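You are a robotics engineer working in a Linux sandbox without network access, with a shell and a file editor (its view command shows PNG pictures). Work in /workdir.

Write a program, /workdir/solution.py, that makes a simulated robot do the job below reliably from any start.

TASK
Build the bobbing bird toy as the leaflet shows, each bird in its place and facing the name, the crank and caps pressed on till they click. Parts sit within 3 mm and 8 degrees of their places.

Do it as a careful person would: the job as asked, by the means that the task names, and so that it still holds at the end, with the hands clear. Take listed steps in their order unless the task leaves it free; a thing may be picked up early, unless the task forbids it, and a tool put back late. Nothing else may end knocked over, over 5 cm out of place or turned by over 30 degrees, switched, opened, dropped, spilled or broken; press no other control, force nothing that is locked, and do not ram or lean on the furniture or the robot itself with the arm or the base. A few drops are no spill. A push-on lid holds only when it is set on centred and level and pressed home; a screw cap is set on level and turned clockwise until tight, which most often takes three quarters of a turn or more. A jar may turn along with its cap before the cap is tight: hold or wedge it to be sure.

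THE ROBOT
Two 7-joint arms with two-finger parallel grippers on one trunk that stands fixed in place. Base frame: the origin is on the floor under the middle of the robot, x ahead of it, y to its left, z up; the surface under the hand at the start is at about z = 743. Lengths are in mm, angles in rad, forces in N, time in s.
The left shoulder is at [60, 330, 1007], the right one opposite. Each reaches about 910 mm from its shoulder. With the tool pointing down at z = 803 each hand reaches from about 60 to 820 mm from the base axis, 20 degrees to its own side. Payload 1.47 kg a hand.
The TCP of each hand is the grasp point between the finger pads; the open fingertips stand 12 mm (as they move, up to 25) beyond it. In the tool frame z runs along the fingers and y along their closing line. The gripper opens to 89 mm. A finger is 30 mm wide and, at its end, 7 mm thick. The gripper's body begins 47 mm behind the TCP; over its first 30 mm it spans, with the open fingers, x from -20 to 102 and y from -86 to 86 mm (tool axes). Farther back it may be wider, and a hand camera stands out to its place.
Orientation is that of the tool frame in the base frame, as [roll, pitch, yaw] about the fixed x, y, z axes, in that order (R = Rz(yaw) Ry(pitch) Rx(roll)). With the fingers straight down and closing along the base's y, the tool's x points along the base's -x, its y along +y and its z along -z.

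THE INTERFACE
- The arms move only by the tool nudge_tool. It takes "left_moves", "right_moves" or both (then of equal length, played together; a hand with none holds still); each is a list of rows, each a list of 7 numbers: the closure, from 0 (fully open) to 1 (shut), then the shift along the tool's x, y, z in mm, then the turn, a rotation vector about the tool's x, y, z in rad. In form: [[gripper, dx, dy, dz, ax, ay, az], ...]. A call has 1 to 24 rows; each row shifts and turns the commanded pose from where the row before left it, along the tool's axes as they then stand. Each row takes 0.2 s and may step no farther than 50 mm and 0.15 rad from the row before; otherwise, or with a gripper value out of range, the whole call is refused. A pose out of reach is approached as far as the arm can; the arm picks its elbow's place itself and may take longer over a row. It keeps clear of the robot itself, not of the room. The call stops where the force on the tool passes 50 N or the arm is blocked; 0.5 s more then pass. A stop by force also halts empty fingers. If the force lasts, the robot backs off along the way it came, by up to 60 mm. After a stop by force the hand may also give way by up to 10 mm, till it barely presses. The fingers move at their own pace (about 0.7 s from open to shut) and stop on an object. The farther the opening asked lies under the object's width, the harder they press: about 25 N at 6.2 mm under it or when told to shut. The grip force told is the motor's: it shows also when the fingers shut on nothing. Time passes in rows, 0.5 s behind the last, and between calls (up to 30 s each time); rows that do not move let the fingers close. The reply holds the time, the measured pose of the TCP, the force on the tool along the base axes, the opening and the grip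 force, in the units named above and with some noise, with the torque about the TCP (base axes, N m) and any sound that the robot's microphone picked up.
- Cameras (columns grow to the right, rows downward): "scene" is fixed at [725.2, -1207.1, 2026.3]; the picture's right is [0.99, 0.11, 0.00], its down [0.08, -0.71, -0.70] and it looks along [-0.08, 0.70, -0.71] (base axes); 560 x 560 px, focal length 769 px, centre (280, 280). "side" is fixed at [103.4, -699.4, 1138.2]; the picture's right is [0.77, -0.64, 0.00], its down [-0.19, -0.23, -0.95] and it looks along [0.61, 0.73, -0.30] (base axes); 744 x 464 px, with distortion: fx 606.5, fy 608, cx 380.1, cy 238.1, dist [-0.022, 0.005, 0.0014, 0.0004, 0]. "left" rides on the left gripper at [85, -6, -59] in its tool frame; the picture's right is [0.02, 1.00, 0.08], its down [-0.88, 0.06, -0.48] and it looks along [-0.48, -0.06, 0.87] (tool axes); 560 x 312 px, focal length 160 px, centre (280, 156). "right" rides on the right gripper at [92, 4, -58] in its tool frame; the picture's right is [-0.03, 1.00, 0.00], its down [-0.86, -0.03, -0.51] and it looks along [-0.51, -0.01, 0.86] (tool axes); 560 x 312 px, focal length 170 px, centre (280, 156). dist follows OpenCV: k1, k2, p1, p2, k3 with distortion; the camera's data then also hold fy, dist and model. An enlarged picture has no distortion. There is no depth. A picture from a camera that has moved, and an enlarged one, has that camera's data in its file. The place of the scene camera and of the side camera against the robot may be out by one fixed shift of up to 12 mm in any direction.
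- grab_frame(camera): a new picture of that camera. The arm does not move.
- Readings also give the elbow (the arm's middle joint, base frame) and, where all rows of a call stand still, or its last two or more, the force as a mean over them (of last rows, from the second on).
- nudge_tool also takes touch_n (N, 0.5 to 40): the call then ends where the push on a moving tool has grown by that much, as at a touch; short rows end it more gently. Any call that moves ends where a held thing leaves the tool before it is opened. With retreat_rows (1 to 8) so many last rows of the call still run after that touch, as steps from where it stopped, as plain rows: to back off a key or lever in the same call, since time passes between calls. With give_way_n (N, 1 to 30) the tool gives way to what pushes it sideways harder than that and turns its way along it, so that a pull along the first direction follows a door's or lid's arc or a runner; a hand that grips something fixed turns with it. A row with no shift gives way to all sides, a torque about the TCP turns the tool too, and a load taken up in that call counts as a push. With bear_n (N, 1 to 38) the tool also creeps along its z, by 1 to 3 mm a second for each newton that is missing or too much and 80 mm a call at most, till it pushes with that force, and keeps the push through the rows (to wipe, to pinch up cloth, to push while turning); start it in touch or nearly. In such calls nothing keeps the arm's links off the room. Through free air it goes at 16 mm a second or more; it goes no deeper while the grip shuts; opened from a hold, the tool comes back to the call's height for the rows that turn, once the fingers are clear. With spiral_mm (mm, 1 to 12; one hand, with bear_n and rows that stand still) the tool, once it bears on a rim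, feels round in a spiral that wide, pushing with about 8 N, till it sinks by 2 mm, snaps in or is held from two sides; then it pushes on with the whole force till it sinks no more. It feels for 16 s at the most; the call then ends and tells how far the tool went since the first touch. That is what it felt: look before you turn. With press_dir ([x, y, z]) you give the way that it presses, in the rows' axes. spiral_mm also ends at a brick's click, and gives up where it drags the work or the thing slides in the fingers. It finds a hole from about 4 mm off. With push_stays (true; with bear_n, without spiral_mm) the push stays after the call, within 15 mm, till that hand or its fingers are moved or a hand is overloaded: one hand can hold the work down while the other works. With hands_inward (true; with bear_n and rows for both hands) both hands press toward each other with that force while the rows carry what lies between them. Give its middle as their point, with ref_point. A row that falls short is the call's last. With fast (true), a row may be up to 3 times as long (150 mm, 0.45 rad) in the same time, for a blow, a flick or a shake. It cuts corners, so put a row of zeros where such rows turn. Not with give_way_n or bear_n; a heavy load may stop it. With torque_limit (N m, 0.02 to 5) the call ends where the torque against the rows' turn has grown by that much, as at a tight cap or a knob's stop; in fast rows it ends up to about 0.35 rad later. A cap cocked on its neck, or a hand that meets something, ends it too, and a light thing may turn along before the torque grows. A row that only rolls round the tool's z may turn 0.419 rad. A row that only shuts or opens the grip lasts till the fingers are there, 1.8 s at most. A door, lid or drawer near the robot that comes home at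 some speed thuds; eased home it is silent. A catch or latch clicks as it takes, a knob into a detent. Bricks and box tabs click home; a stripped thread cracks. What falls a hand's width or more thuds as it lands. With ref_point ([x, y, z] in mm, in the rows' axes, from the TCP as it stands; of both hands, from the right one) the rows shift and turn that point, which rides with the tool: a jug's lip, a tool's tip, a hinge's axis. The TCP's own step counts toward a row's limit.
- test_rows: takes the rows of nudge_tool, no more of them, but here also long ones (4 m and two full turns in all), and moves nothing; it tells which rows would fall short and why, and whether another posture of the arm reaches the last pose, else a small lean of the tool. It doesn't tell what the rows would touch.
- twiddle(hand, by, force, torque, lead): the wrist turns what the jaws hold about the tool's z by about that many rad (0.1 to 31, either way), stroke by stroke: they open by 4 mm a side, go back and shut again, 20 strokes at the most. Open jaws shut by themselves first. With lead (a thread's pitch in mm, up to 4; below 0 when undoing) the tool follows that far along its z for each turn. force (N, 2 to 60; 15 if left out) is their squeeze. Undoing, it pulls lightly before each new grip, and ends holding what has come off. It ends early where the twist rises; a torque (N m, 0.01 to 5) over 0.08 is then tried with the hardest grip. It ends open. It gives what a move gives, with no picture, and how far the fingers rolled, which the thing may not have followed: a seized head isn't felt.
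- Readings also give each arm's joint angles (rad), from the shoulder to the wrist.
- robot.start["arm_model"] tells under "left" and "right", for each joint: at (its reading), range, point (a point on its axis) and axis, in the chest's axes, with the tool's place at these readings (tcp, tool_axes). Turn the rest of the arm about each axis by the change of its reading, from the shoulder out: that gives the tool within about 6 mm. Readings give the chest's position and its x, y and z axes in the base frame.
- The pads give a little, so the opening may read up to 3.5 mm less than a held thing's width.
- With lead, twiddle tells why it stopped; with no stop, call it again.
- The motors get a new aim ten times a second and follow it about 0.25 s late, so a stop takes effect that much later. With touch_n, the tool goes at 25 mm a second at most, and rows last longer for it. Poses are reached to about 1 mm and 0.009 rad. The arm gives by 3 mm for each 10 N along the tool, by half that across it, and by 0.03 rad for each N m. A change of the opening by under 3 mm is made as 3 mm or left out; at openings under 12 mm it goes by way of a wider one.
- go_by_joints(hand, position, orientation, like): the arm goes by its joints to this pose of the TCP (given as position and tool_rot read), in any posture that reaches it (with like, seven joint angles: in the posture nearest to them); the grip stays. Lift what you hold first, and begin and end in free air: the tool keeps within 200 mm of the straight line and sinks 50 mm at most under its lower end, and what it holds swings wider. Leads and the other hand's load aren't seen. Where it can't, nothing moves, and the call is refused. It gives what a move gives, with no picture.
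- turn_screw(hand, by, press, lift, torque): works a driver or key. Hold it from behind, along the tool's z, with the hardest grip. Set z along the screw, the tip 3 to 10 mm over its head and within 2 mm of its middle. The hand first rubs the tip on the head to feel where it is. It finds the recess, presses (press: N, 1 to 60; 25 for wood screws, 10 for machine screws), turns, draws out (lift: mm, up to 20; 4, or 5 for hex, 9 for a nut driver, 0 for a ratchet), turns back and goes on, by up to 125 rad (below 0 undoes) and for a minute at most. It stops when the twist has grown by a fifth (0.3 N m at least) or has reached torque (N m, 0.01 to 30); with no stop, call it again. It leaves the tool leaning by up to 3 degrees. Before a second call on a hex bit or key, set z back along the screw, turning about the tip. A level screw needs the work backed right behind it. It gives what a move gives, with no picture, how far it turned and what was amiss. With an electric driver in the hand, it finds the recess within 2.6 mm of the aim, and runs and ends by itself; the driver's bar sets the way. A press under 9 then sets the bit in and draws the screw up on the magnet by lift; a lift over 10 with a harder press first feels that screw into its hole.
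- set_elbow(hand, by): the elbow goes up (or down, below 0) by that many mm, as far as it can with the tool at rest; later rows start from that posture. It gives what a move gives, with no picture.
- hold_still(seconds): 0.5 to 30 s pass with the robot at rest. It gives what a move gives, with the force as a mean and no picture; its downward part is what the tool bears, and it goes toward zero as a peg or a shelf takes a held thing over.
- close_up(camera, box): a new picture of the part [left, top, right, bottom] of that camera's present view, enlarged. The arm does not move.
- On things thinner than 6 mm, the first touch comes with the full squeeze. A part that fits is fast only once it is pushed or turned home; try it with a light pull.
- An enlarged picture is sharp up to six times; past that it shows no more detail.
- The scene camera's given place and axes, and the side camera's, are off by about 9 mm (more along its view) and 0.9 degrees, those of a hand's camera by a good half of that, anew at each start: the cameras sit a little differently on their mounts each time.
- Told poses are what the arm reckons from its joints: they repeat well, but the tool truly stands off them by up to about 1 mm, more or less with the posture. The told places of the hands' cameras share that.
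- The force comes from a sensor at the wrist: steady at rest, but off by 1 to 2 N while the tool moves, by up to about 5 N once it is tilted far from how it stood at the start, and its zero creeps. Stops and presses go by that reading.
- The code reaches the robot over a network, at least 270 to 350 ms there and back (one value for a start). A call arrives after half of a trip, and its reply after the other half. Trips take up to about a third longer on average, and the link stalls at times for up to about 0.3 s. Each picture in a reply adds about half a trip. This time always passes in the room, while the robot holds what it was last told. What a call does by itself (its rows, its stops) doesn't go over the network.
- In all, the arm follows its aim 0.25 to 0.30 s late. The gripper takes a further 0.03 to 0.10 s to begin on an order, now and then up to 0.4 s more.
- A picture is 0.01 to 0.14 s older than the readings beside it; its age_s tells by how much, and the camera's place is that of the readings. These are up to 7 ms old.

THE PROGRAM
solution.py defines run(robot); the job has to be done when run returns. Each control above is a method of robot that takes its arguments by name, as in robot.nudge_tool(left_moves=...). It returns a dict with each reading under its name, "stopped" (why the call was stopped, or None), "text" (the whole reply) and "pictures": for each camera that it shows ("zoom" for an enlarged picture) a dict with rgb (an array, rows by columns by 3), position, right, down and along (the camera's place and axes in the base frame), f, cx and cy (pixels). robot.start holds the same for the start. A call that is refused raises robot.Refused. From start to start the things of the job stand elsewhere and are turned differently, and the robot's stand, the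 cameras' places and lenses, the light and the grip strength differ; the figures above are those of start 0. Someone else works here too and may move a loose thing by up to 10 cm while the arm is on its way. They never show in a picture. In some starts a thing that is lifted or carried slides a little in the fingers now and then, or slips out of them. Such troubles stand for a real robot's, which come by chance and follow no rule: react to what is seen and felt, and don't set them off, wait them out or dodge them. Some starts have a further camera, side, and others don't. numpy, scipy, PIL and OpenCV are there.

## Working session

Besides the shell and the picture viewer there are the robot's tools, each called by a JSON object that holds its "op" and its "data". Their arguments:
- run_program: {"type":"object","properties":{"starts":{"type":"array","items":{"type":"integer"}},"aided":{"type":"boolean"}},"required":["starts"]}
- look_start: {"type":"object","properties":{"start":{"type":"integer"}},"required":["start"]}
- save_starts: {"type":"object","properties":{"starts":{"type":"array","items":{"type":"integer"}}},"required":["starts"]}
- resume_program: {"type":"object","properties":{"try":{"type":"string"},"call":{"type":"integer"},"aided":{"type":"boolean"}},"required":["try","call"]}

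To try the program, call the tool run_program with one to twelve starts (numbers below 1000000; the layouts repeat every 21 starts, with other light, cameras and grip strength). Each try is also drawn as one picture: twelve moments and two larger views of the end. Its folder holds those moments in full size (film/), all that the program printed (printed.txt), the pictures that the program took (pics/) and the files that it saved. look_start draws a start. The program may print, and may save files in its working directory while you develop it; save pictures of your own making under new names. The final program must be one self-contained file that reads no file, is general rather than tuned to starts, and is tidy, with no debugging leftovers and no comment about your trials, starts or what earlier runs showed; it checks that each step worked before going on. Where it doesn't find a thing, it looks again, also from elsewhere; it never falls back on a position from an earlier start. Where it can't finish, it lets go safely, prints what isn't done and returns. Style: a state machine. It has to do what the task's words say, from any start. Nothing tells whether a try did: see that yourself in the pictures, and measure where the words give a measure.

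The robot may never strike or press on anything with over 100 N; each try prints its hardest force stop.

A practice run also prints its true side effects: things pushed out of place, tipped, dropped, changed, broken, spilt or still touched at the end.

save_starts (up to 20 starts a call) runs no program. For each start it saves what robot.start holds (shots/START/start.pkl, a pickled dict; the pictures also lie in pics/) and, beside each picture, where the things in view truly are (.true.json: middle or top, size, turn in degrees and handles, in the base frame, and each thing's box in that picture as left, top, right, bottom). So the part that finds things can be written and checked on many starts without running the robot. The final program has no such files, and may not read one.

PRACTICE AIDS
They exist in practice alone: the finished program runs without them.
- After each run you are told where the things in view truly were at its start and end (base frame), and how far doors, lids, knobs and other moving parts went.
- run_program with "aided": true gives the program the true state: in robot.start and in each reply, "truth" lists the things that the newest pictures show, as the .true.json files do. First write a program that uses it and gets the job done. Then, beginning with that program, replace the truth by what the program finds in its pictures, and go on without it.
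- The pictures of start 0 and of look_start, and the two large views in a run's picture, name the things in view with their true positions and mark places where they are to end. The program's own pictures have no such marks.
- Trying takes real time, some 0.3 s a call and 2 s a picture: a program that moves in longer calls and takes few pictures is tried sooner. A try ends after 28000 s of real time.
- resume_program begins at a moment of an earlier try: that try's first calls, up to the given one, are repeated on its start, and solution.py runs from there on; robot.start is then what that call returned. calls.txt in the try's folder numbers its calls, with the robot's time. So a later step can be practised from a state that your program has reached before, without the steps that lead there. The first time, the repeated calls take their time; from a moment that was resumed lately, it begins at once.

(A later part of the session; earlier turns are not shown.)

View /tmp/x/m.png

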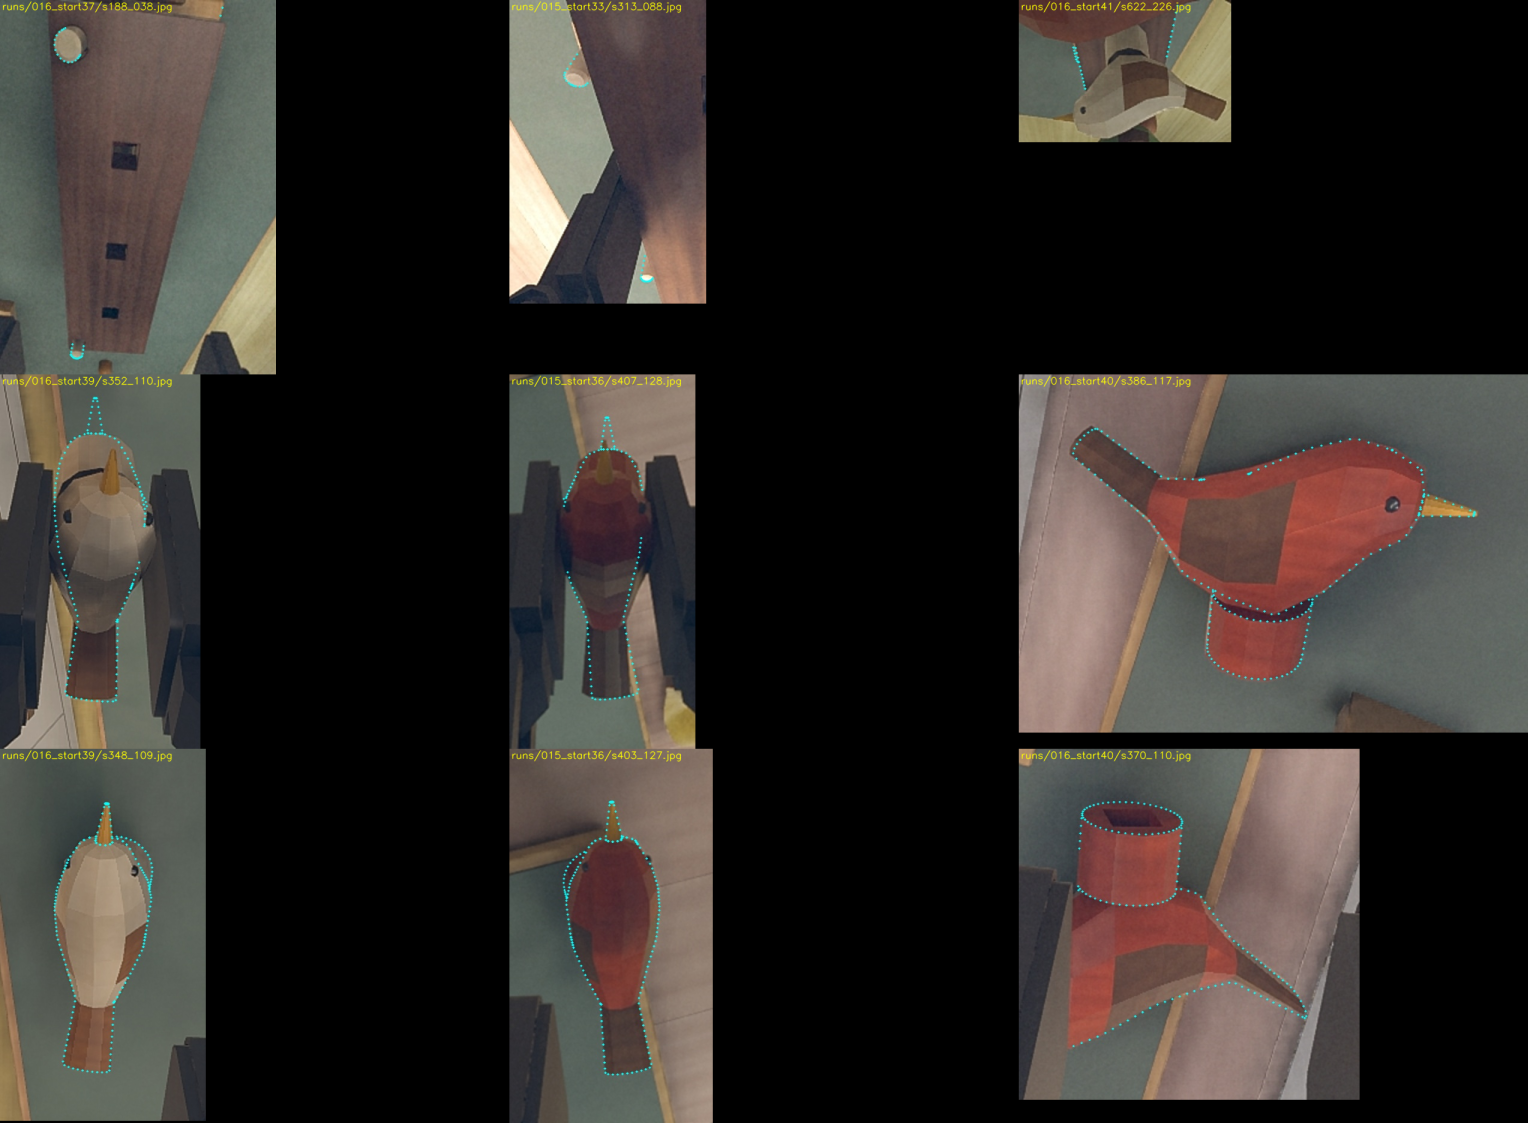

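```bash
cd /workdir && grep -h "in hand" runs/01[4-6]_*/log.txt | awk '{k=$4; if($5=="bird"){k=$4"_bird"; s=$6}else s=$5; n[k]++; if(s<0.8)l[k]++; if($NF=="SLID")c[k]++} END{for(k in n) print k,n[k],"low",l[k]+0,"slid",c[k]+0}'; grep "SLID" runs/01[4-6]_*/log.txt | sed 's/runs.//; s/.log.txt//; s/  */ /g; s/\[ /[/g; s/ \]/]/g'
```

```text
rod 130 low 2 slid 5
cap 106 low 0 slid 7
green_bird 53 low 0 slid 8
white_bird 53 low 2 slid 11
camshaft 92 low 5 slid 9
deck 48 low 0 slid 1
crank 134 low 2 slid 44
red_bird 44 low 2 slid 9
014_start22:[101] in hand camshaft 0.82 -0.02 [0.21 0.06 9.54] [2.23 0.26 0.01] SLID
014_start22:[313] in hand red bird 0.9 1.36 [-1.47 0.51 0.57] [3.31 -0.4 -2.14] SLID
014_start22:[334] in hand white bird 0.9 -0.34 [-0.56 -0.69 0.62] [-7.31 0.22 -2.74] SLID
014_start22:[353] in hand green bird 0.88 -0.41 [-1.22 0.28 1.] [-0.05 -0.13 0.33] SLID
014_start24:[297] in hand rod 0.95 0.04 [1.04 -0.04 0.85] [-0.18 -0.28 0.2] SLID
014_start29:[139] in hand cap 0.99 0.15 [-0.3 -0.31 1.36] [-0.08 -1.43 0.19] SLID
014_start29:[273] in hand white bird 0.84 1.37 [-1.07 0.08 1.51] [0.44 0. -0.15] SLID
014_start29:[294] in hand green bird 0.91 0.02 [-0.77 0.28 1.25] [-0.13 -0. 0.17] SLID
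014_start30:[94] in hand crank 0.9 -0.31 [-1.09 -0.11 0.97] [3.03 -1.2 2.03] SLID
014_start30:[169] in hand cap 0.98 0.16 [-0.28 -0.2 1.98] [0.19 1.67 -0.08] SLID
014_start35:[247] in hand red bird 0.91 0.09 [1.26 0.11 0.54] [-0.31 2.45 0.31] SLID
014_start35:[284] in hand green bird 0.91 0.09 [-3.43 -0.12 -0.13] [0.87 -4.16 0.56] SLID
015_start32:[166] in hand crank 0.94 -0.16 [0.22 -0.46 1.08] [6.96 0.24 5.25] SLID
015_start32:[180] in hand crank 0.98 -0.16 [0.33 1.44 1.02] [7.13 0.02 5.1] SLID
015_start32:[194] in hand crank 0.95 0.24 [-0.32 -0.33 1.47] [-7.48 -0.17 -4.58] SLID
015_start32:[208] in hand crank 0.93 0.24 [0.02 -0.34 1.49] [6.97 0.34 4.25] SLID
015_start32:[222] in hand crank 0.92 0.24 [-0.36 -0.33 1.49] [6.87 0.07 4.5] SLID
015_start32:[236] in hand crank 0.97 0.24 [-0.65 1.27 1.56] [7.56 -0.11 4.85] SLID
015_start32:[250] in hand crank 0.94 0.24 [-0.24 1.14 1.37] [-7.21 0.3 -4.22] SLID
015_start32:[264] in hand crank 0.97 0.24 [0.11 -0.52 1.31] [7.35 0.19 4.77] SLID
015_start32:[278] in hand crank 0.97 -0.16 [0.39 1.59 0.88] [6.87 -0.02 5.19] SLID
015_start32:[292] in hand crank 0.97 -0.16 [-0.86 1.29 1.59] [7.09 0.15 4.94] SLID
015_start32:[306] in hand crank 0.96 0.24 [-0.68 -0.19 2.18] [-7.54 -0.32 -4.53] SLID
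015_start32:[320] in hand crank 0.98 -0.16 [0.16 1.42 1.57] [6.78 -0.18 5.21] SLID
015_start32:[334] in hand crank 0.97 -0.16 [-0.78 -0.38 1.5] [-6.85 0.02 -5.1] SLID
015_start32:[348] in hand crank 0.9 -0.16 [-0.41 -0.42 1.71] [6.76 0.14 4.82] SLID
015_start32:[362] in hand crank 0.97 0.24 [-1.03 1.31 1.71] [7.27 -0.32 5.03] SLID
015_start33:[102] in hand camshaft 0.82 0.04 [0.11 0.23 -1.34] [3.72 0.44 0.01] SLID
015_start33:[170] in hand camshaft 0.84 0.04 [0.41 0.28 -3.58] [4.09 0.03 -0.05] SLID
015_start33:[226] in hand camshaft 0.84 0.04 [0.63 0.08 -1.1] [1.46 -0.04 0.13] SLID
015_start33:[230] in hand camshaft 0.88 0.04 [-0.11 0.14 2.37] [0.4 0.17 -0.07] SLID
015_start34:[96] in hand green bird 0.88 -0.03 [-0.99 -0.21 1.29] [0.62 -0.07 0.82] SLID
015_start34:[118] in hand crank 0.97 0.2 [0.91 -0.18 -1.53] [0.22 0.37 -0.52] SLID
015_start34:[373] in hand red bird 0.9 -0.03 [3.14 -0.12 -3.06] [-0.8 3.13 0.29] SLID
015_start36:[407] in hand red bird 0.71 -0.22 [-17.54 -0.92 14.49] [1.85 -28.72 2.09] SLID
015_start36:[443] in hand red bird 0.98 0.18 [-1.46 -0.18 1.22] [1.6 0.62 0.71] SLID
015_start36:[549] in hand green bird 0.85 0.01 [-1.32 0.19 0.72] [0.43 -0.15 -0.07] SLID
015_start37:[106] in hand crank 0.95 0.08 [0.24 0.48 0.57] [-7.09 -0.36 -4.91] SLID
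015_start37:[120] in hand crank 0.98 -0.22 [-0.1 0.12 1.43] [-0.05 -2.45 -0.3] SLID
015_start37:[122] in hand crank 0.96 -0.22 [-0.2 -0.05 -1.12] [-0.08 4.2 -0.09] SLID
015_start37:[134] in hand crank 0.98 0.08 [-0.18 0.89 0.5] [6.97 -0.34 4.22] SLID
015_start37:[148] in hand crank 0.98 0.08 [-0.13 -0.48 1.26] [-7.23 -0.12 -4.29] SLID
015_start37:[162] in hand crank 0.98 0.08 [-0.22 0.86 1.05] [7.39 -0.48 5.24] SLID
015_start37:[164] in hand crank 0.98 -0.22 [-0.14 0.15 -2.2] [-2.17 0.27 0.43] SLID
015_start37:[177] in hand crank 0.99 -0.22 [-0.31 -0.27 0.96] [0.26 -2.19 0.09] SLID
015_start37:[205] in hand crank 0.94 0.08 [0.01 0.59 1.05] [-7.57 0. -4.57] SLID
015_start37:[221] in hand crank 0.98 0.08 [-0.2 0.8 0.82] [7.61 -0.17 5.75] SLID
015_start37:[237] in hand crank 0.98 0.08 [-0.25 -1.1 1.42] [-7.43 -0.03 -5.57] SLID
015_start37:[251] in hand crank 0.97 0.08 [-0.22 0.52 0.76] [7.35 -0.31 4.9] SLID
015_start37:[266] in hand crank 0.97 0.08 [-0. -0.66 0.92] [-7.58 -0.01 -5.41] SLID
015_start37:[280] in hand crank 0.98 0.08 [0.07 0.83 0.96] [8.3 -0.33 4.91] SLID
015_start37:[294] in hand crank 0.98 0.08 [-0.03 -0.51 1.42] [-7.1 -0.05 -4.39] SLID
015_start37:[308] in hand crank 1.0 0.08 [-0.37 1.1 0.51] [7.46 -0.38 5.79] SLID
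015_start38:[122] in hand crank 0.98 -0.27 [-1.61 -0.16 1.64] [-0.55 0.86 0.42] SLID
015_start38:[492] == SLIDE_TOY
015_start38:[548] in hand green bird 0.97 0.08 [-0.34 0.65 1.28] [1.1 -1.97 2.57] SLID
015_start39:[84] in hand crank 0.94 -0.17 [0.18 0.09 0.58] [4.8 -0.08 2.35] SLID
015_start40:[69] in hand camshaft 0.87 0.12 [-0.47 -0.16 3.3] [0.5 2.5 -0.] SLID
015_start40:[114] in hand crank 0.96 -0.5 [-0.09 0.7 -0.19] [-1.03 -0.26 -4.88] SLID
016_start32:[89] in hand crank 0.91 -0.13 [-0.33 0.01 1.07] [3.03 -0.41 1.86] SLID
016_start32:[113] in hand crank 0.96 -0.13 [-0.71 0.48 2.48] [-0.07 0.02 0.04] SLID
016_start32:[127] in hand crank 0.93 0.57 [0.14 0.84 1.89] [8.38 0.46 2.88] SLID
016_start32:[162] in hand deck 0.94 0.53 [-0.09 -0.16 6.44] [0.35 0.34 -0.12] SLID
016_start32:[227] in hand cap 0.95 -0.0 [-0.58 0.45 2.63] [-0.69 1.98 -0.26] SLID
016_start32:[244] in hand cap 0.97 -0.0 [-1.82 -0.05 1.05] [0.52 0.48 -0.41] SLID
016_start32:[327] in hand rod 0.95 -0.29 [2.27 0.13 0.86] [-0.63 -0.44 -0.43] SLID
016_start32:[478] in hand white bird 0.93 -0.23 [2.22 -0. -0.53] [-0.51 3.32 0.62] SLID
016_start32:[521] in hand green bird 0.85 -0.23 [-6.26 -0.3 -1.67] [0.59 -8.15 0.27] SLID
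016_start33:[106] in hand camshaft 0.86 0.04 [0.9 0.04 -0.99] [0.81 0.03 0.16] SLID
016_start33:[118] in hand camshaft 0.86 0.04 [1.06 0.01 -1.37] [-2.99 0.23 0.1] SLID
016_start33:[287] == SLIDE_TOY
016_start33:[301] in hand cap 1.0 -0.5 [-0.68 0.18 -0.29] [0.18 4.53 0.04] SLID
016_start33:[388] == SLIDE_TOY
016_start33:[401] in hand rod 0.99 0.03 [0.31 0. -0.05] [-0.4 -9.07 -0.41] SLID
016_start33:[403] in hand rod 0.98 0.03 [-0.46 0.06 1.47] [0.22 0.07 0.27] SLID
016_start33:[479] in hand red bird 0.98 0.11 [-0.2 0.56 0.77] [3.38 -1.12 2.62] SLID
016_start33:[511] in hand white bird 0.86 -0.13 [-1.05 0.05 0.99] [0.33 -0.37 0.98] SLID
016_start37:[108] in hand crank 0.96 0.08 [-1.28 -0.59 1.54] [-7.65 -0.23 -3.37] SLID
016_start37:[125] in hand crank 0.8 -0.52 [-1.82 -0.31 3.54] [-0.04 7.59 -2.54] SLID
016_start37:[419] in hand white bird 0.93 -0.15 [1.99 0.25 -0.28] [-0.39 2. 0.51] SLID
016_start37:[435] in hand white bird 0.96 -0.15 [2.89 0.01 -1.43] [-0.32 3.36 0.08] SLID
016_start39:[160] in hand cap 0.99 -0.2 [-0. -0.29 1.63] [0.14 -0.25 0.] SLID
016_start39:[182] in hand cap 0.99 -0.2 [-0.95 -0.26 1.89] [0.21 0.09 -0.1] SLID
016_start39:[271] in hand rod 0.94 0.19 [-0.67 -0.6 2.19] [-0.71 0.61 0.58] SLID
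016_start39:[352] in hand white bird 0.7 0.19 [-11.68 0.82 17.95] [-0.41 -33.65 -1.73] SLID
016_start39:[395] in hand white bird 0.95 0.11 [-0.69 0.18 1.65] [-4.1 3.38 0.63] SLID
016_start40:[67] in hand camshaft 0.86 0.12 [-1.49 -0.24 5.97] [0.98 5.13 -0.02] SLID
016_start40:[122] in hand crank 0.99 -0.1 [0.1 -0.23 1.34] [-0.36 0.07 -0.24] SLID
016_start40:[424] in hand red bird 0.98 0.37 [-0.29 -0.63 0.89] [1.39 -2.86 1.44] SLID
016_start41:[197] in hand crank 0.98 0.11 [0.14 -0.74 0.43] [-6.71 1.08 -4.01] SLID
016_start41:[218] in hand crank 0.99 -0.06 [-1.77 0.36 2.77] [0.57 -2.96 -0.62] SLID
016_start41:[543] in hand white bird 0.91 0.05 [-0.03 0.44 1.34] [-0.03 -1.14 -0.9] SLID
016_start47:[349] in hand red bird 0.79 -0.24 [-3.8 0.35 0.05] [6.85 -2.19 -0.33] SLID
016_start47:[351] in hand red bird 0.91 -0.74 [-0.25 -0.38 -3.67] [4.43 -1.66 0.74] SLID
016_start47:[414] in hand white bird 0.96 0.06 [0.75 -0.16 0.48] [2.47 0.83 -0.77] SLID
016_start47:[446] in hand white bird 0.85 0.26 [0.48 -0.6 1.75] [-5.41 0.02 0.11] SLID
016_start47:[498] in hand green bird 0.99 0.22 [-0.21 -0.13 0.33] [-0.37 -4.04 -1.09] SLID
```

```bash
cd /workdir && ls && ls src dev && wc -l src/*.py && cat dev/build.sh && cat dev/ed.py
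```

```text
dev
pics
runs
shots
solution.py
src
start0
v
dev:
arm0.py
ba.py
build.sh
collect.py
collect2.py
ed.py
env.py
gremlin.py
m_bird.py
m_frame.py
m_hand.py
m_rest.py
mkresume.py
mont.py
ortho.py
record.py
shapefit.py
show.sh
synth.py
truth.py

src:
a_geom.py
b_shape.py
c_parts.py
d_vision.py
e_arm.py
f_bench.py
g_sight.py
h_plan.py
i_job.py
    82 src/a_geom.py
   153 src/b_shape.py
   144 src/c_parts.py
   225 src/d_vision.py
   260 src/e_arm.py
   205 src/f_bench.py
   258 src/g_sight.py
   301 src/h_plan.py
   580 src/i_job.py
  2208 total
cd /workdir; cat src/*.py dev/record.py "$@" > solution.py; python -m py_compile solution.py; rm -rf __pycache__
def sub(f,a,b,n=1):
    f='/workdir/'+f; s=open(f).read(); assert s.count(a)>=1,(f,a); assert n!=1 or s.count(a)==1,(f,a,s.count(a)); open(f,'w').write(s.replace(a,b))
def between(f,a,b,new):
    f='/workdir/'+f; s=open(f).read(); i=s.index(a); j=s.index(b,i) if b else len(s); open(f,'w').write(s[:i]+new+s[j:])
```

```bash
cd /workdir && cat src/a_geom.py src/b_shape.py src/c_parts.py
```

```text
import copy
import itertools
from collections import Counter, namedtuple
from contextlib import suppress
from enum import Enum, auto

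import cv2
import numpy as np
from scipy.optimize import least_squares, linprog
from scipy.spatial import ConvexHull
from scipy.spatial.transform import Rotation

# --------------------------------------------------------------------------- geometry

X, Y, Z = np.eye(3)


def unit(v):
    v = np.asarray(v, float)
    return v / np.maximum(np.linalg.norm(v, axis=-1, keepdims=True), 1e-12)


def norm(v):
    return np.linalg.norm(v, axis=-1)


def dot(a, b):
    return np.einsum("...i,...i", a, b)


def shift(x=0.0, y=0.0, z=0.0):
    T = np.eye(4)
    T[:3, 3] = x, y, z
    return T


def turn(rotvec, about=(0, 0, 0)):
    """The rigid motion that turns by a rotation vector about a point."""
    T = np.eye(4)
    T[:3, :3] = cv2.Rodrigues(np.asarray(rotvec, float))[0]
    T[:3, 3] = about - T[:3, :3] @ about
    return T


def frames(origin, x_axis, z_axis):
    """Poses (one or many) from their origin and their x and z axes."""
    origin, x_axis, z_axis = np.broadcast_arrays(origin, x_axis, z_axis)
    T = np.zeros(origin.shape[:-1] + (4, 4))
    T[..., :3, :] = np.stack([x_axis, np.cross(z_axis, x_axis), z_axis, origin], -1)
    T[..., 3, 3] = 1
    return T


def inv(T):
    return np.linalg.inv(T)


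def apply(T, points):
    """Points moved by a pose, or by each of many poses."""
    origin = T[:3, 3] if T.ndim == 2 else T[..., None, :3, 3]
    return np.asarray(points, float) @ np.swapaxes(T[..., :3, :3], -1, -2) + origin


def rotvec(T):
    return Rotation.from_matrix(T[..., :3, :3]).as_rotvec()


def angle_between(a, b):
    return np.arccos(np.clip(dot(unit(a), unit(b)), -1, 1))


def wrap(angle):
    return (angle + np.pi) % (2 * np.pi) - np.pi


def swing(a, b):
    """The rotation vector of the shortest turn from direction a to direction b."""
    axis = np.cross(a, b)
    if norm(axis) < 1e-9:
        axis = np.cross(a, X if abs(a[0]) < 0.9 else Y)
    return unit(axis) * angle_between(a, b)


# --------------------------------------------------------------------------- shapes


class Solid:
    """A convex piece of a part: the hull of some corners, in one paint."""

    def __init__(self, corners, paint=None):
        self.corners = np.asarray(corners, float)
        self.paint = paint
        self.hull = ConvexHull(self.corners)
        self.planes = np.unique(self.hull.equations.round(4), axis=0)
        self.centre = (self.corners.min(0) + self.corners.max(0)) / 2
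        self.radius = norm(self.corners - self.centre).max()

    def moved(self, T):
        return Solid(apply(T, self.corners), self.paint)

    def distance(self, points):
        """How far points lie outside the solid, at least; below 0 inside."""
        return (points @ self.planes[:, :3].T + self.planes[:, 3]).max(-1)

    def hides(self, points, eye, margin):
        rays, towards = points - eye, self.centre - eye
        hidden = towards @ towards - (rays @ towards) ** 2 / dot(rays, rays) < (self.radius + 2 * abs(margin)) ** 2
        if hidden.any():
            slope = rays[hidden] @ self.planes[:, :3].T + 1e-12
            cut = (margin - self.planes[:, :3] @ eye - self.planes[:, 3]) / slope
            enter, leave = np.where(slope < 0, cut, 0).max(1), np.where(slope > 0, cut, 1).min(1, initial=1)
            hidden[hidden] = (0 < enter) & (enter < leave)
        return hidden

    def edge_samples(self, step):
        """Rows of point, direction, the normals of both faces and the length stood for."""
        rows, hull = [], self.hull
        for face, neighbours in enumerate(hull.neighbors):
            for corner, other in enumerate(neighbours):
                first, second = hull.equations[face, :3], hull.equations[other, :3]
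                if other > face and first @ second < 0.9999:
                    a, b = self.corners[np.delete(hull.simplices[face], corner)]
                    rows += line_samples(a, b, first, second, step)
        return rows

    def skin_samples(self, step):
        """Points spread over the faces, with the faces' normals."""
        triangles = self.corners[self.hull.simplices]
        areas = norm(np.cross(triangles[:, 1] - triangles[:, 0], triangles[:, 2] - triangles[:, 0])) / 2
        count = int(areas.sum() / step ** 2) + 1
        k = np.arange(count) + 0.5
        face = np.searchsorted(np.cumsum(areas), k * areas.sum() / count)
        u, v = np.sqrt(k * 0.7548777 % 1), k * 0.5698403 % 1
        points = np.einsum("nk,nkd->nd", np.c_[1 - u, u * (1 - v), u * v], triangles[face])
        return points, self.hull.equations[face, :3]


def line_samples(a, b, first, second, step):
    length = np.linalg.norm(b - a)
    count = max(int(round(length / step)), 1)
    return [[*(a + (b - a) * (k + 0.5) / count), *((b - a) / length), *first, *second, length / count]
            for k in range(count)]


def box(xs, ys, zs, paint=None):
    return Solid(list(itertools.product(xs, ys, zs)), paint)


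def ring(radius, z, x=0.0, y=0.0, sides=32):
    angles = (np.arange(sides) + 0.5) * 2 * np.pi / sides
    return np.c_[x + radius * np.cos(angles), y + radius * np.sin(angles), np.full(sides, z)]


def lathe(profile, paint, x=0.0, y=0.0, sides=32):
    """A turned piece round an upright axis, from pairs of radius and height."""
    return Solid(np.vstack([ring(radius, z, x, y, sides) for radius, z in profile]), paint)


class Bulk:
    """The room that some solids take up."""

    def __init__(self, solids):
        self.solids = solids
        corners = np.vstack([solid.corners for solid in solids])
        self.corners = corners[ConvexHull(corners).vertices]
        self.centre = (corners.min(0) + corners.max(0)) / 2
        self.radius = norm(corners - self.centre).max()

    def distance(self, points, but=None):
        distances = [solid.distance(points) for solid in self.solids if solid is not but]
        return np.min(distances + [np.full(points.shape[:-1], 1e3)], axis=0)

    def hides(self, points, eye, margin):
        """Whether a solid, grown by a margin, lies between each point and the eye."""
        hidden = norm(np.cross(unit(points - eye), self.centre - eye)) < self.radius + 2 * abs(margin)
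        if hidden.any():
            hidden[hidden] = np.any([solid.hides(points[hidden], eye, margin) for solid in self.solids], axis=0)
        return hidden


class Shape(Bulk):
    """A form to be seen: convex solids, and the rims of holes as (corners, normal of the face)."""

    def __init__(self, solids, rims=(), step=2.0, scale=1.0):
        solids = [Solid(solid.corners * scale, solid.paint) for solid in solids]
        rims = [(loop * scale, normal) for loop, normal in rims]
        super().__init__(solids)
        edges, skin, normals, paints = [], [], [], []
        for solid in solids:
            edges.append(self.open_edges(solid, step))
            points, facing = solid.skin_samples(1.5 * step)
            outside = self.distance(points, solid) > 0.1
            skin.append(points[outside])
            normals.append(facing[outside])
            paints += [solid.paint] * outside.sum()
        for loop, normal in rims:
            for a, b in zip(loop, np.roll(loop, 1, 0)):
                edges.append(line_samples(a, b, normal, np.zeros(3), step))
        edges = np.vstack(edges)
        self.points, self.tangents, self.first, self.second = np.split(edges[:, :12], 4, axis=1)
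        self.lengths, self.aspects = edges[:, 12], {}
        self.skin, self.normals, self.paints = np.vstack(skin), np.vstack(normals), np.array(paints)

    def open_edges(self, solid, step):
        """A solid's edges that are not buried; where it joins another, that one's face carries on."""
        rows = np.array(solid.edge_samples(step))
        rows = rows[self.distance(rows[:, :3], solid) > -0.1]
        points, faces = rows[:, :3], (rows[:, 6:9].copy(), rows[:, 9:12].copy())
        for column, (joint, face) in ((6, faces), (9, faces[::-1])):
            cosine = dot(face, joint)[:, None]
            within = points - 0.4 * unit(face - joint * cosine) + 0.05 * joint
            beyond = points + 0.4 * unit(joint - face * cosine)
            for other in self.solids:
                if other is not solid:
                    buried = other.distance(within) < 0
                    nearest = (beyond[buried] @ other.planes[:, :3].T + other.planes[:, 3]).argmax(1)
                    rows[buried, column:column + 3] = other.planes[nearest, :3]
        return rows

    def seen_edges(self, eye):
        """The edge samples that show from an eye (in the part's axes), and their weights."""
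        first, second = dot(self.first, eye - self.points) > 0, dot(self.second, eye - self.points) > 0
        outline = first != second
        crease = first & second & (dot(self.first, self.second) < 0.6)
        index = np.flatnonzero(outline | crease)
        index = index[~self.hides(self.points[index], eye, -0.15)]
        return index, np.where(outline[index], 1.0, 0.4)

    def edges_toward(self, eye):
        """As seen_edges, but from about that direction, and remembered."""
        direction = tuple(np.round(6 * unit(eye - self.centre)))
        if direction not in self.aspects:
            self.aspects[direction] = self.seen_edges(self.centre + 300 * unit(direction))
        return self.aspects[direction]


# --------------------------------------------------------------------------- the kit
# Sizes in mm; the whole kit may be some percent larger or smaller, which is measured.
# Toy axes: x along the frame toward the crank, y from the name toward the pins, z up.

BOARD_HALF, BOARD_THICKNESS = np.array([156.1, 351.4]), 11.5
POST_INNER, POST_OUTER, POST_HALF, POST_TOP = 76.14, 89.88, 29.28, 69.8
PIN_X, PIN_Y, PIN_TOP = 82.95, 19.5, 98.3
SHAFT_RADIUS, SHAFT_Z, SHOULDER, STUB_END = 5.75, 44.05, 94.64, 103.44
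CAM_PITCH, CAM_RADIUS, CAM_THROW = 48.82, 15.31, 2.92
CAM_PHASES = np.radians([90, 210, 330])
DECK_HALF, DECK_HEIGHT = np.array([92.5, 27.1]), 17.2
CRANK_RADIUS, CRANK_THICKNESS = 19.44, 12.68
CAP_RADIUS, CAP_HEIGHT = 8.74, 19.3
ROD_HALF, ROD_LENGTH = 4.89, 58.4
BIRD_HALF, SOCKET_DEPTH = 11.35, 11.0
DECK_Z, CAP_Z, ROD_Z = 70.3, 88.3, 60.4  # their undersides in the toy; a rod's at half stroke


def frame_shape(scale):
    plate = [(1.4, 1.4, 1.45), (0, 1.4, 2.85), (1.4, 0, 2.85), (0, 1.4, 14.2), (1.4, 0, 14.2), (1.4, 1.4, 15.6)]
    solids = [Solid([(a * (97.36 - dx), b * (41.26 - dy), z)
                     for a in (-1, 1) for b in (-1, 1) for dx, dy, z in plate], "wood")]
    prong = [(POST_HALF, 15.6), (POST_HALF, POST_TOP), (8.64, POST_TOP), (6.31, 64.4), (6.31, 15.6)]
    for end in (-1, 1):
        xs = (end * POST_INNER, end * POST_OUTER)
        solids.append(box(xs, (-8, 8), (15.6, SHAFT_Z - SHAFT_RADIUS), "wood"))
        solids += [Solid([(x, side * y, z) for x in xs for y, z in prong], "wood") for side in (-1, 1)]
        solids.append(lathe([(3.9, POST_TOP), (3.9, PIN_TOP - 1.3), (2.6, PIN_TOP)], "pale", end * PIN_X, PIN_Y, 20))
    return Shape(solids, (), 3.0, scale)


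def shaft_shape(scale):
    """Along z, the stub for the crank at its upper end."""
    solids = [lathe([(4.75, -95.64), (SHAFT_RADIUS, -SHOULDER), (SHAFT_RADIUS, SHOULDER)], "pale", sides=20),
              lathe([(3.68, SHOULDER), (3.68, STUB_END - 1), (2.68, STUB_END)], "pale", sides=16)]
    solids += [lathe([(9.4, end * 69.81), (9.4, end * 74.27)], "dark", sides=24) for end in (-1, 1)]
    for z, phase in zip((-CAM_PITCH, 0, CAM_PITCH), CAM_PHASES):
        solids.append(lathe([(CAM_RADIUS, z - 6.65), (CAM_RADIUS, z + 6.65)], "red",
                            CAM_THROW * np.cos(phase), CAM_THROW * np.sin(phase)))
    return Shape(solids, (), 2.5, scale)


def deck_shape(scale):
    rims = []
    for z, normal in ((0, -Z), (DECK_HEIGHT, Z)):
        rims += [(ring(5.26 * 2 ** 0.5, z, x, 0, 4), normal) for x in (-CAM_PITCH, 0, CAM_PITCH)]
        rims += [(ring(4.22, z, x, PIN_Y, 20), normal) for x in (-PIN_X, PIN_X)]
    return Shape([box(*np.outer(DECK_HALF, (-1, 1)), (0, DECK_HEIGHT), "dark")], rims, 2.0, scale)


def crank_shape(scale):
    """The hole faces -z; the knob stands toward -y."""
    radius, thick = CRANK_RADIUS, CRANK_THICKNESS
    solids = [lathe([(radius - 1, 0), (radius, 1), (radius, thick - 1), (radius - 1, thick)], "dark", sides=48),
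              lathe([(2.9, thick), (3.1, 16.5)], "red", 0, -12.6, 16),
              lathe([(3.1, 16.5), (4.77, 19.8), (4.77, 26.9), (3.6, 28.1)], "red", 0, -12.6, 20)]
    return Shape(solids, [(ring(4.3, 0, sides=16), -Z)], 1.5, scale)


def cap_shape(scale):
    profile = [(CAP_RADIUS, 0), (CAP_RADIUS, 11.65), (7.4, 15.5), (3, CAP_HEIGHT)]
    return Shape([lathe(profile, "brown")], [(ring(4.2, 0, sides=16), -Z)], 1.0, scale)


def rod_shape(scale):
    wide, narrow = ROD_HALF * 2 ** 0.5, (ROD_HALF - 1.16) * 2 ** 0.5
    profile = [(narrow, 0), (wide, 1.17), (wide, ROD_LENGTH - 1.17), (narrow, ROD_LENGTH)]
    return Shape([lathe(profile, "pale", sides=4)], (), 1.2, scale)


def bird_shape(scale, paint):
    """The beak points along -y. Sections are given as place, height, half width and half height."""
    def loft(sections, colour):
        angles = np.arange(10) * np.pi / 5
        rings = [np.c_[a * np.sin(angles), np.full(10, y), z + b * np.cos(angles)] for y, z, a, b in sections]
        return [Solid(np.vstack(pair), colour) for pair in zip(rings, rings[1:])]

    body = [(-25.4, 38.97, 1.96, 2.0), (-23.95, 38.75, 5.6, 6.4), (-18.4, 37.87, 8.67, 10.0), (-11.9, 33.36, 10.7, 15.6),
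            (-4.2, 28.4, 11.93, 17.38), (6.0, 26.36, 11.5, 12.8), (15.4, 26.2, 8.7, 10.06), (23.35, 30.37, 5.28, 4.34)]
    beak, tail = [(-34.16, 38.93, 0.4, 0.4), body[0]], [body[-1], (38.93, 40.05, 6.58, 1.74)]
    socket = lathe([(10.13, 0), (10.13, 14.25)], paint, sides=24)
    return Shape(loft(beak, "wood") + loft(body, paint) + loft(tail, "brown") + [socket], (), 1.5, scale)


def mat_shape(scale):
    corners = np.array([(-1, -1, 0), (1, -1, 0), (1, 1, 0), (-1, 1, 0)]) * [*(BOARD_HALF - 2.5), 0]
    return Shape([Solid(np.vstack([corners, (0, 0, -1)]), "mat")], (), 8.0, scale)


def fixtures_shape(scale):
    """What is built onto the board (x away from the robot): rod block, shaft rests, crank tray, pegs."""
    solids = [box((58.7, 87.7), (170, 312), (0, 15.6), "wood"), box((-87, -48), (-212, -190), (0, 7), "wood")]
    for y in (-84.5, 85.5):
        solids += [box(xs, (y - 4.8, y + 4.8), (0, top), "wood")
                   for xs, top in (((73.7, 102.8), 17.5), ((73.7, 81.2), 25), ((95.3, 102.8), 25))]
    solids += [box((54, 63), (y - 4.5, y + 4.5), (0, 6), "wood") for y in (-176, -239, -302.5)]
    return Shape(solids, (), 2.5, scale)



# How each paint differs from the mat in log(red / green) and log(green / blue), and how widely that varies.
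TINTS = {"green": (-0.09, 0.40, 0.07, 0.14), "red": (0.74, 0.0, 0.15, 0.18), "pale": (0.20, 0.09, 0.06, 0.08),
         "brown": (0.45, 0.18, 0.11, 0.15), "dark": (0.35, 0.0, 0.09, 0.11), "wood": (0.34, 0.28, 0.10, 0.15)}
BIRD_NAMES = {"red": "red bird", "pale": "white bird", "green": "green bird"}


def spins(axis, count, about=(0, 0, 0)):
    return np.array([turn(axis * 2 * np.pi * k / count, np.asarray(about, float)) for k in range(count)])


class Part:
    """One part of the kit: its form, the ways it can lie, where it is and where it belongs."""

    def __init__(self, kind, scale, paint=None):
        self.kind, self.name = kind, BIRD_NAMES.get(paint, kind)
        self.pose = self.in_hand = self.taken = None  # in the room; in the tool, as seen and as first gripped
        self.twins = np.eye(4)[None]
        if kind == "frame":
            self.shape, self.paint, self.undersides = frame_shape(scale), "wood", [-Z]
        elif kind == "camshaft":
            self.shape, self.paint, self.undersides = shaft_shape(scale), "red", [-Y, X, Y, -X]
        elif kind == "crank":
            self.shape, self.paint = crank_shape(scale), "dark"
            self.undersides = [-Y, -Z, X, -X, Y, unit((0, 0.5, 0.87))]
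        elif kind == "deck":
            self.shape, self.paint, self.undersides = deck_shape(scale), "dark", [-Z, -Y, Y]
            self.twins = spins(Y, 2, self.shape.centre)
        elif kind == "cap":
            self.shape, self.paint, self.undersides = cap_shape(scale), "brown", [-Z, X, Z]
            self.twins = spins(Z, 24)
        elif kind == "rod":
            self.shape, self.paint, self.undersides = rod_shape(scale), "pale", [-Z, X]
            self.twins = (spins(Y, 2, self.shape.centre)[:, None] @ spins(Z, 4)).reshape(-1, 4, 4)
        else:
            self.shape, self.paint, self.undersides = bird_shape(scale, paint), paint, [-Z, X, -X]

    def lying(self, underside):
        """Its distinct poses on that side, with its middle over the origin."""
        pose = turn(swing(underside, -Z))
        middle = apply(pose, self.shape.centre)
        pose = shift(-middle[0], -middle[1], -apply(pose, self.shape.corners)[:, 2].min()) @ pose
        alike = np.sum(self.twins[:, :3, :3] @ underside @ underside > 0.999)
        return headings(pose, np.arange(0, 360 / alike, 5 if self.shape.radius > 60 else 15))
```

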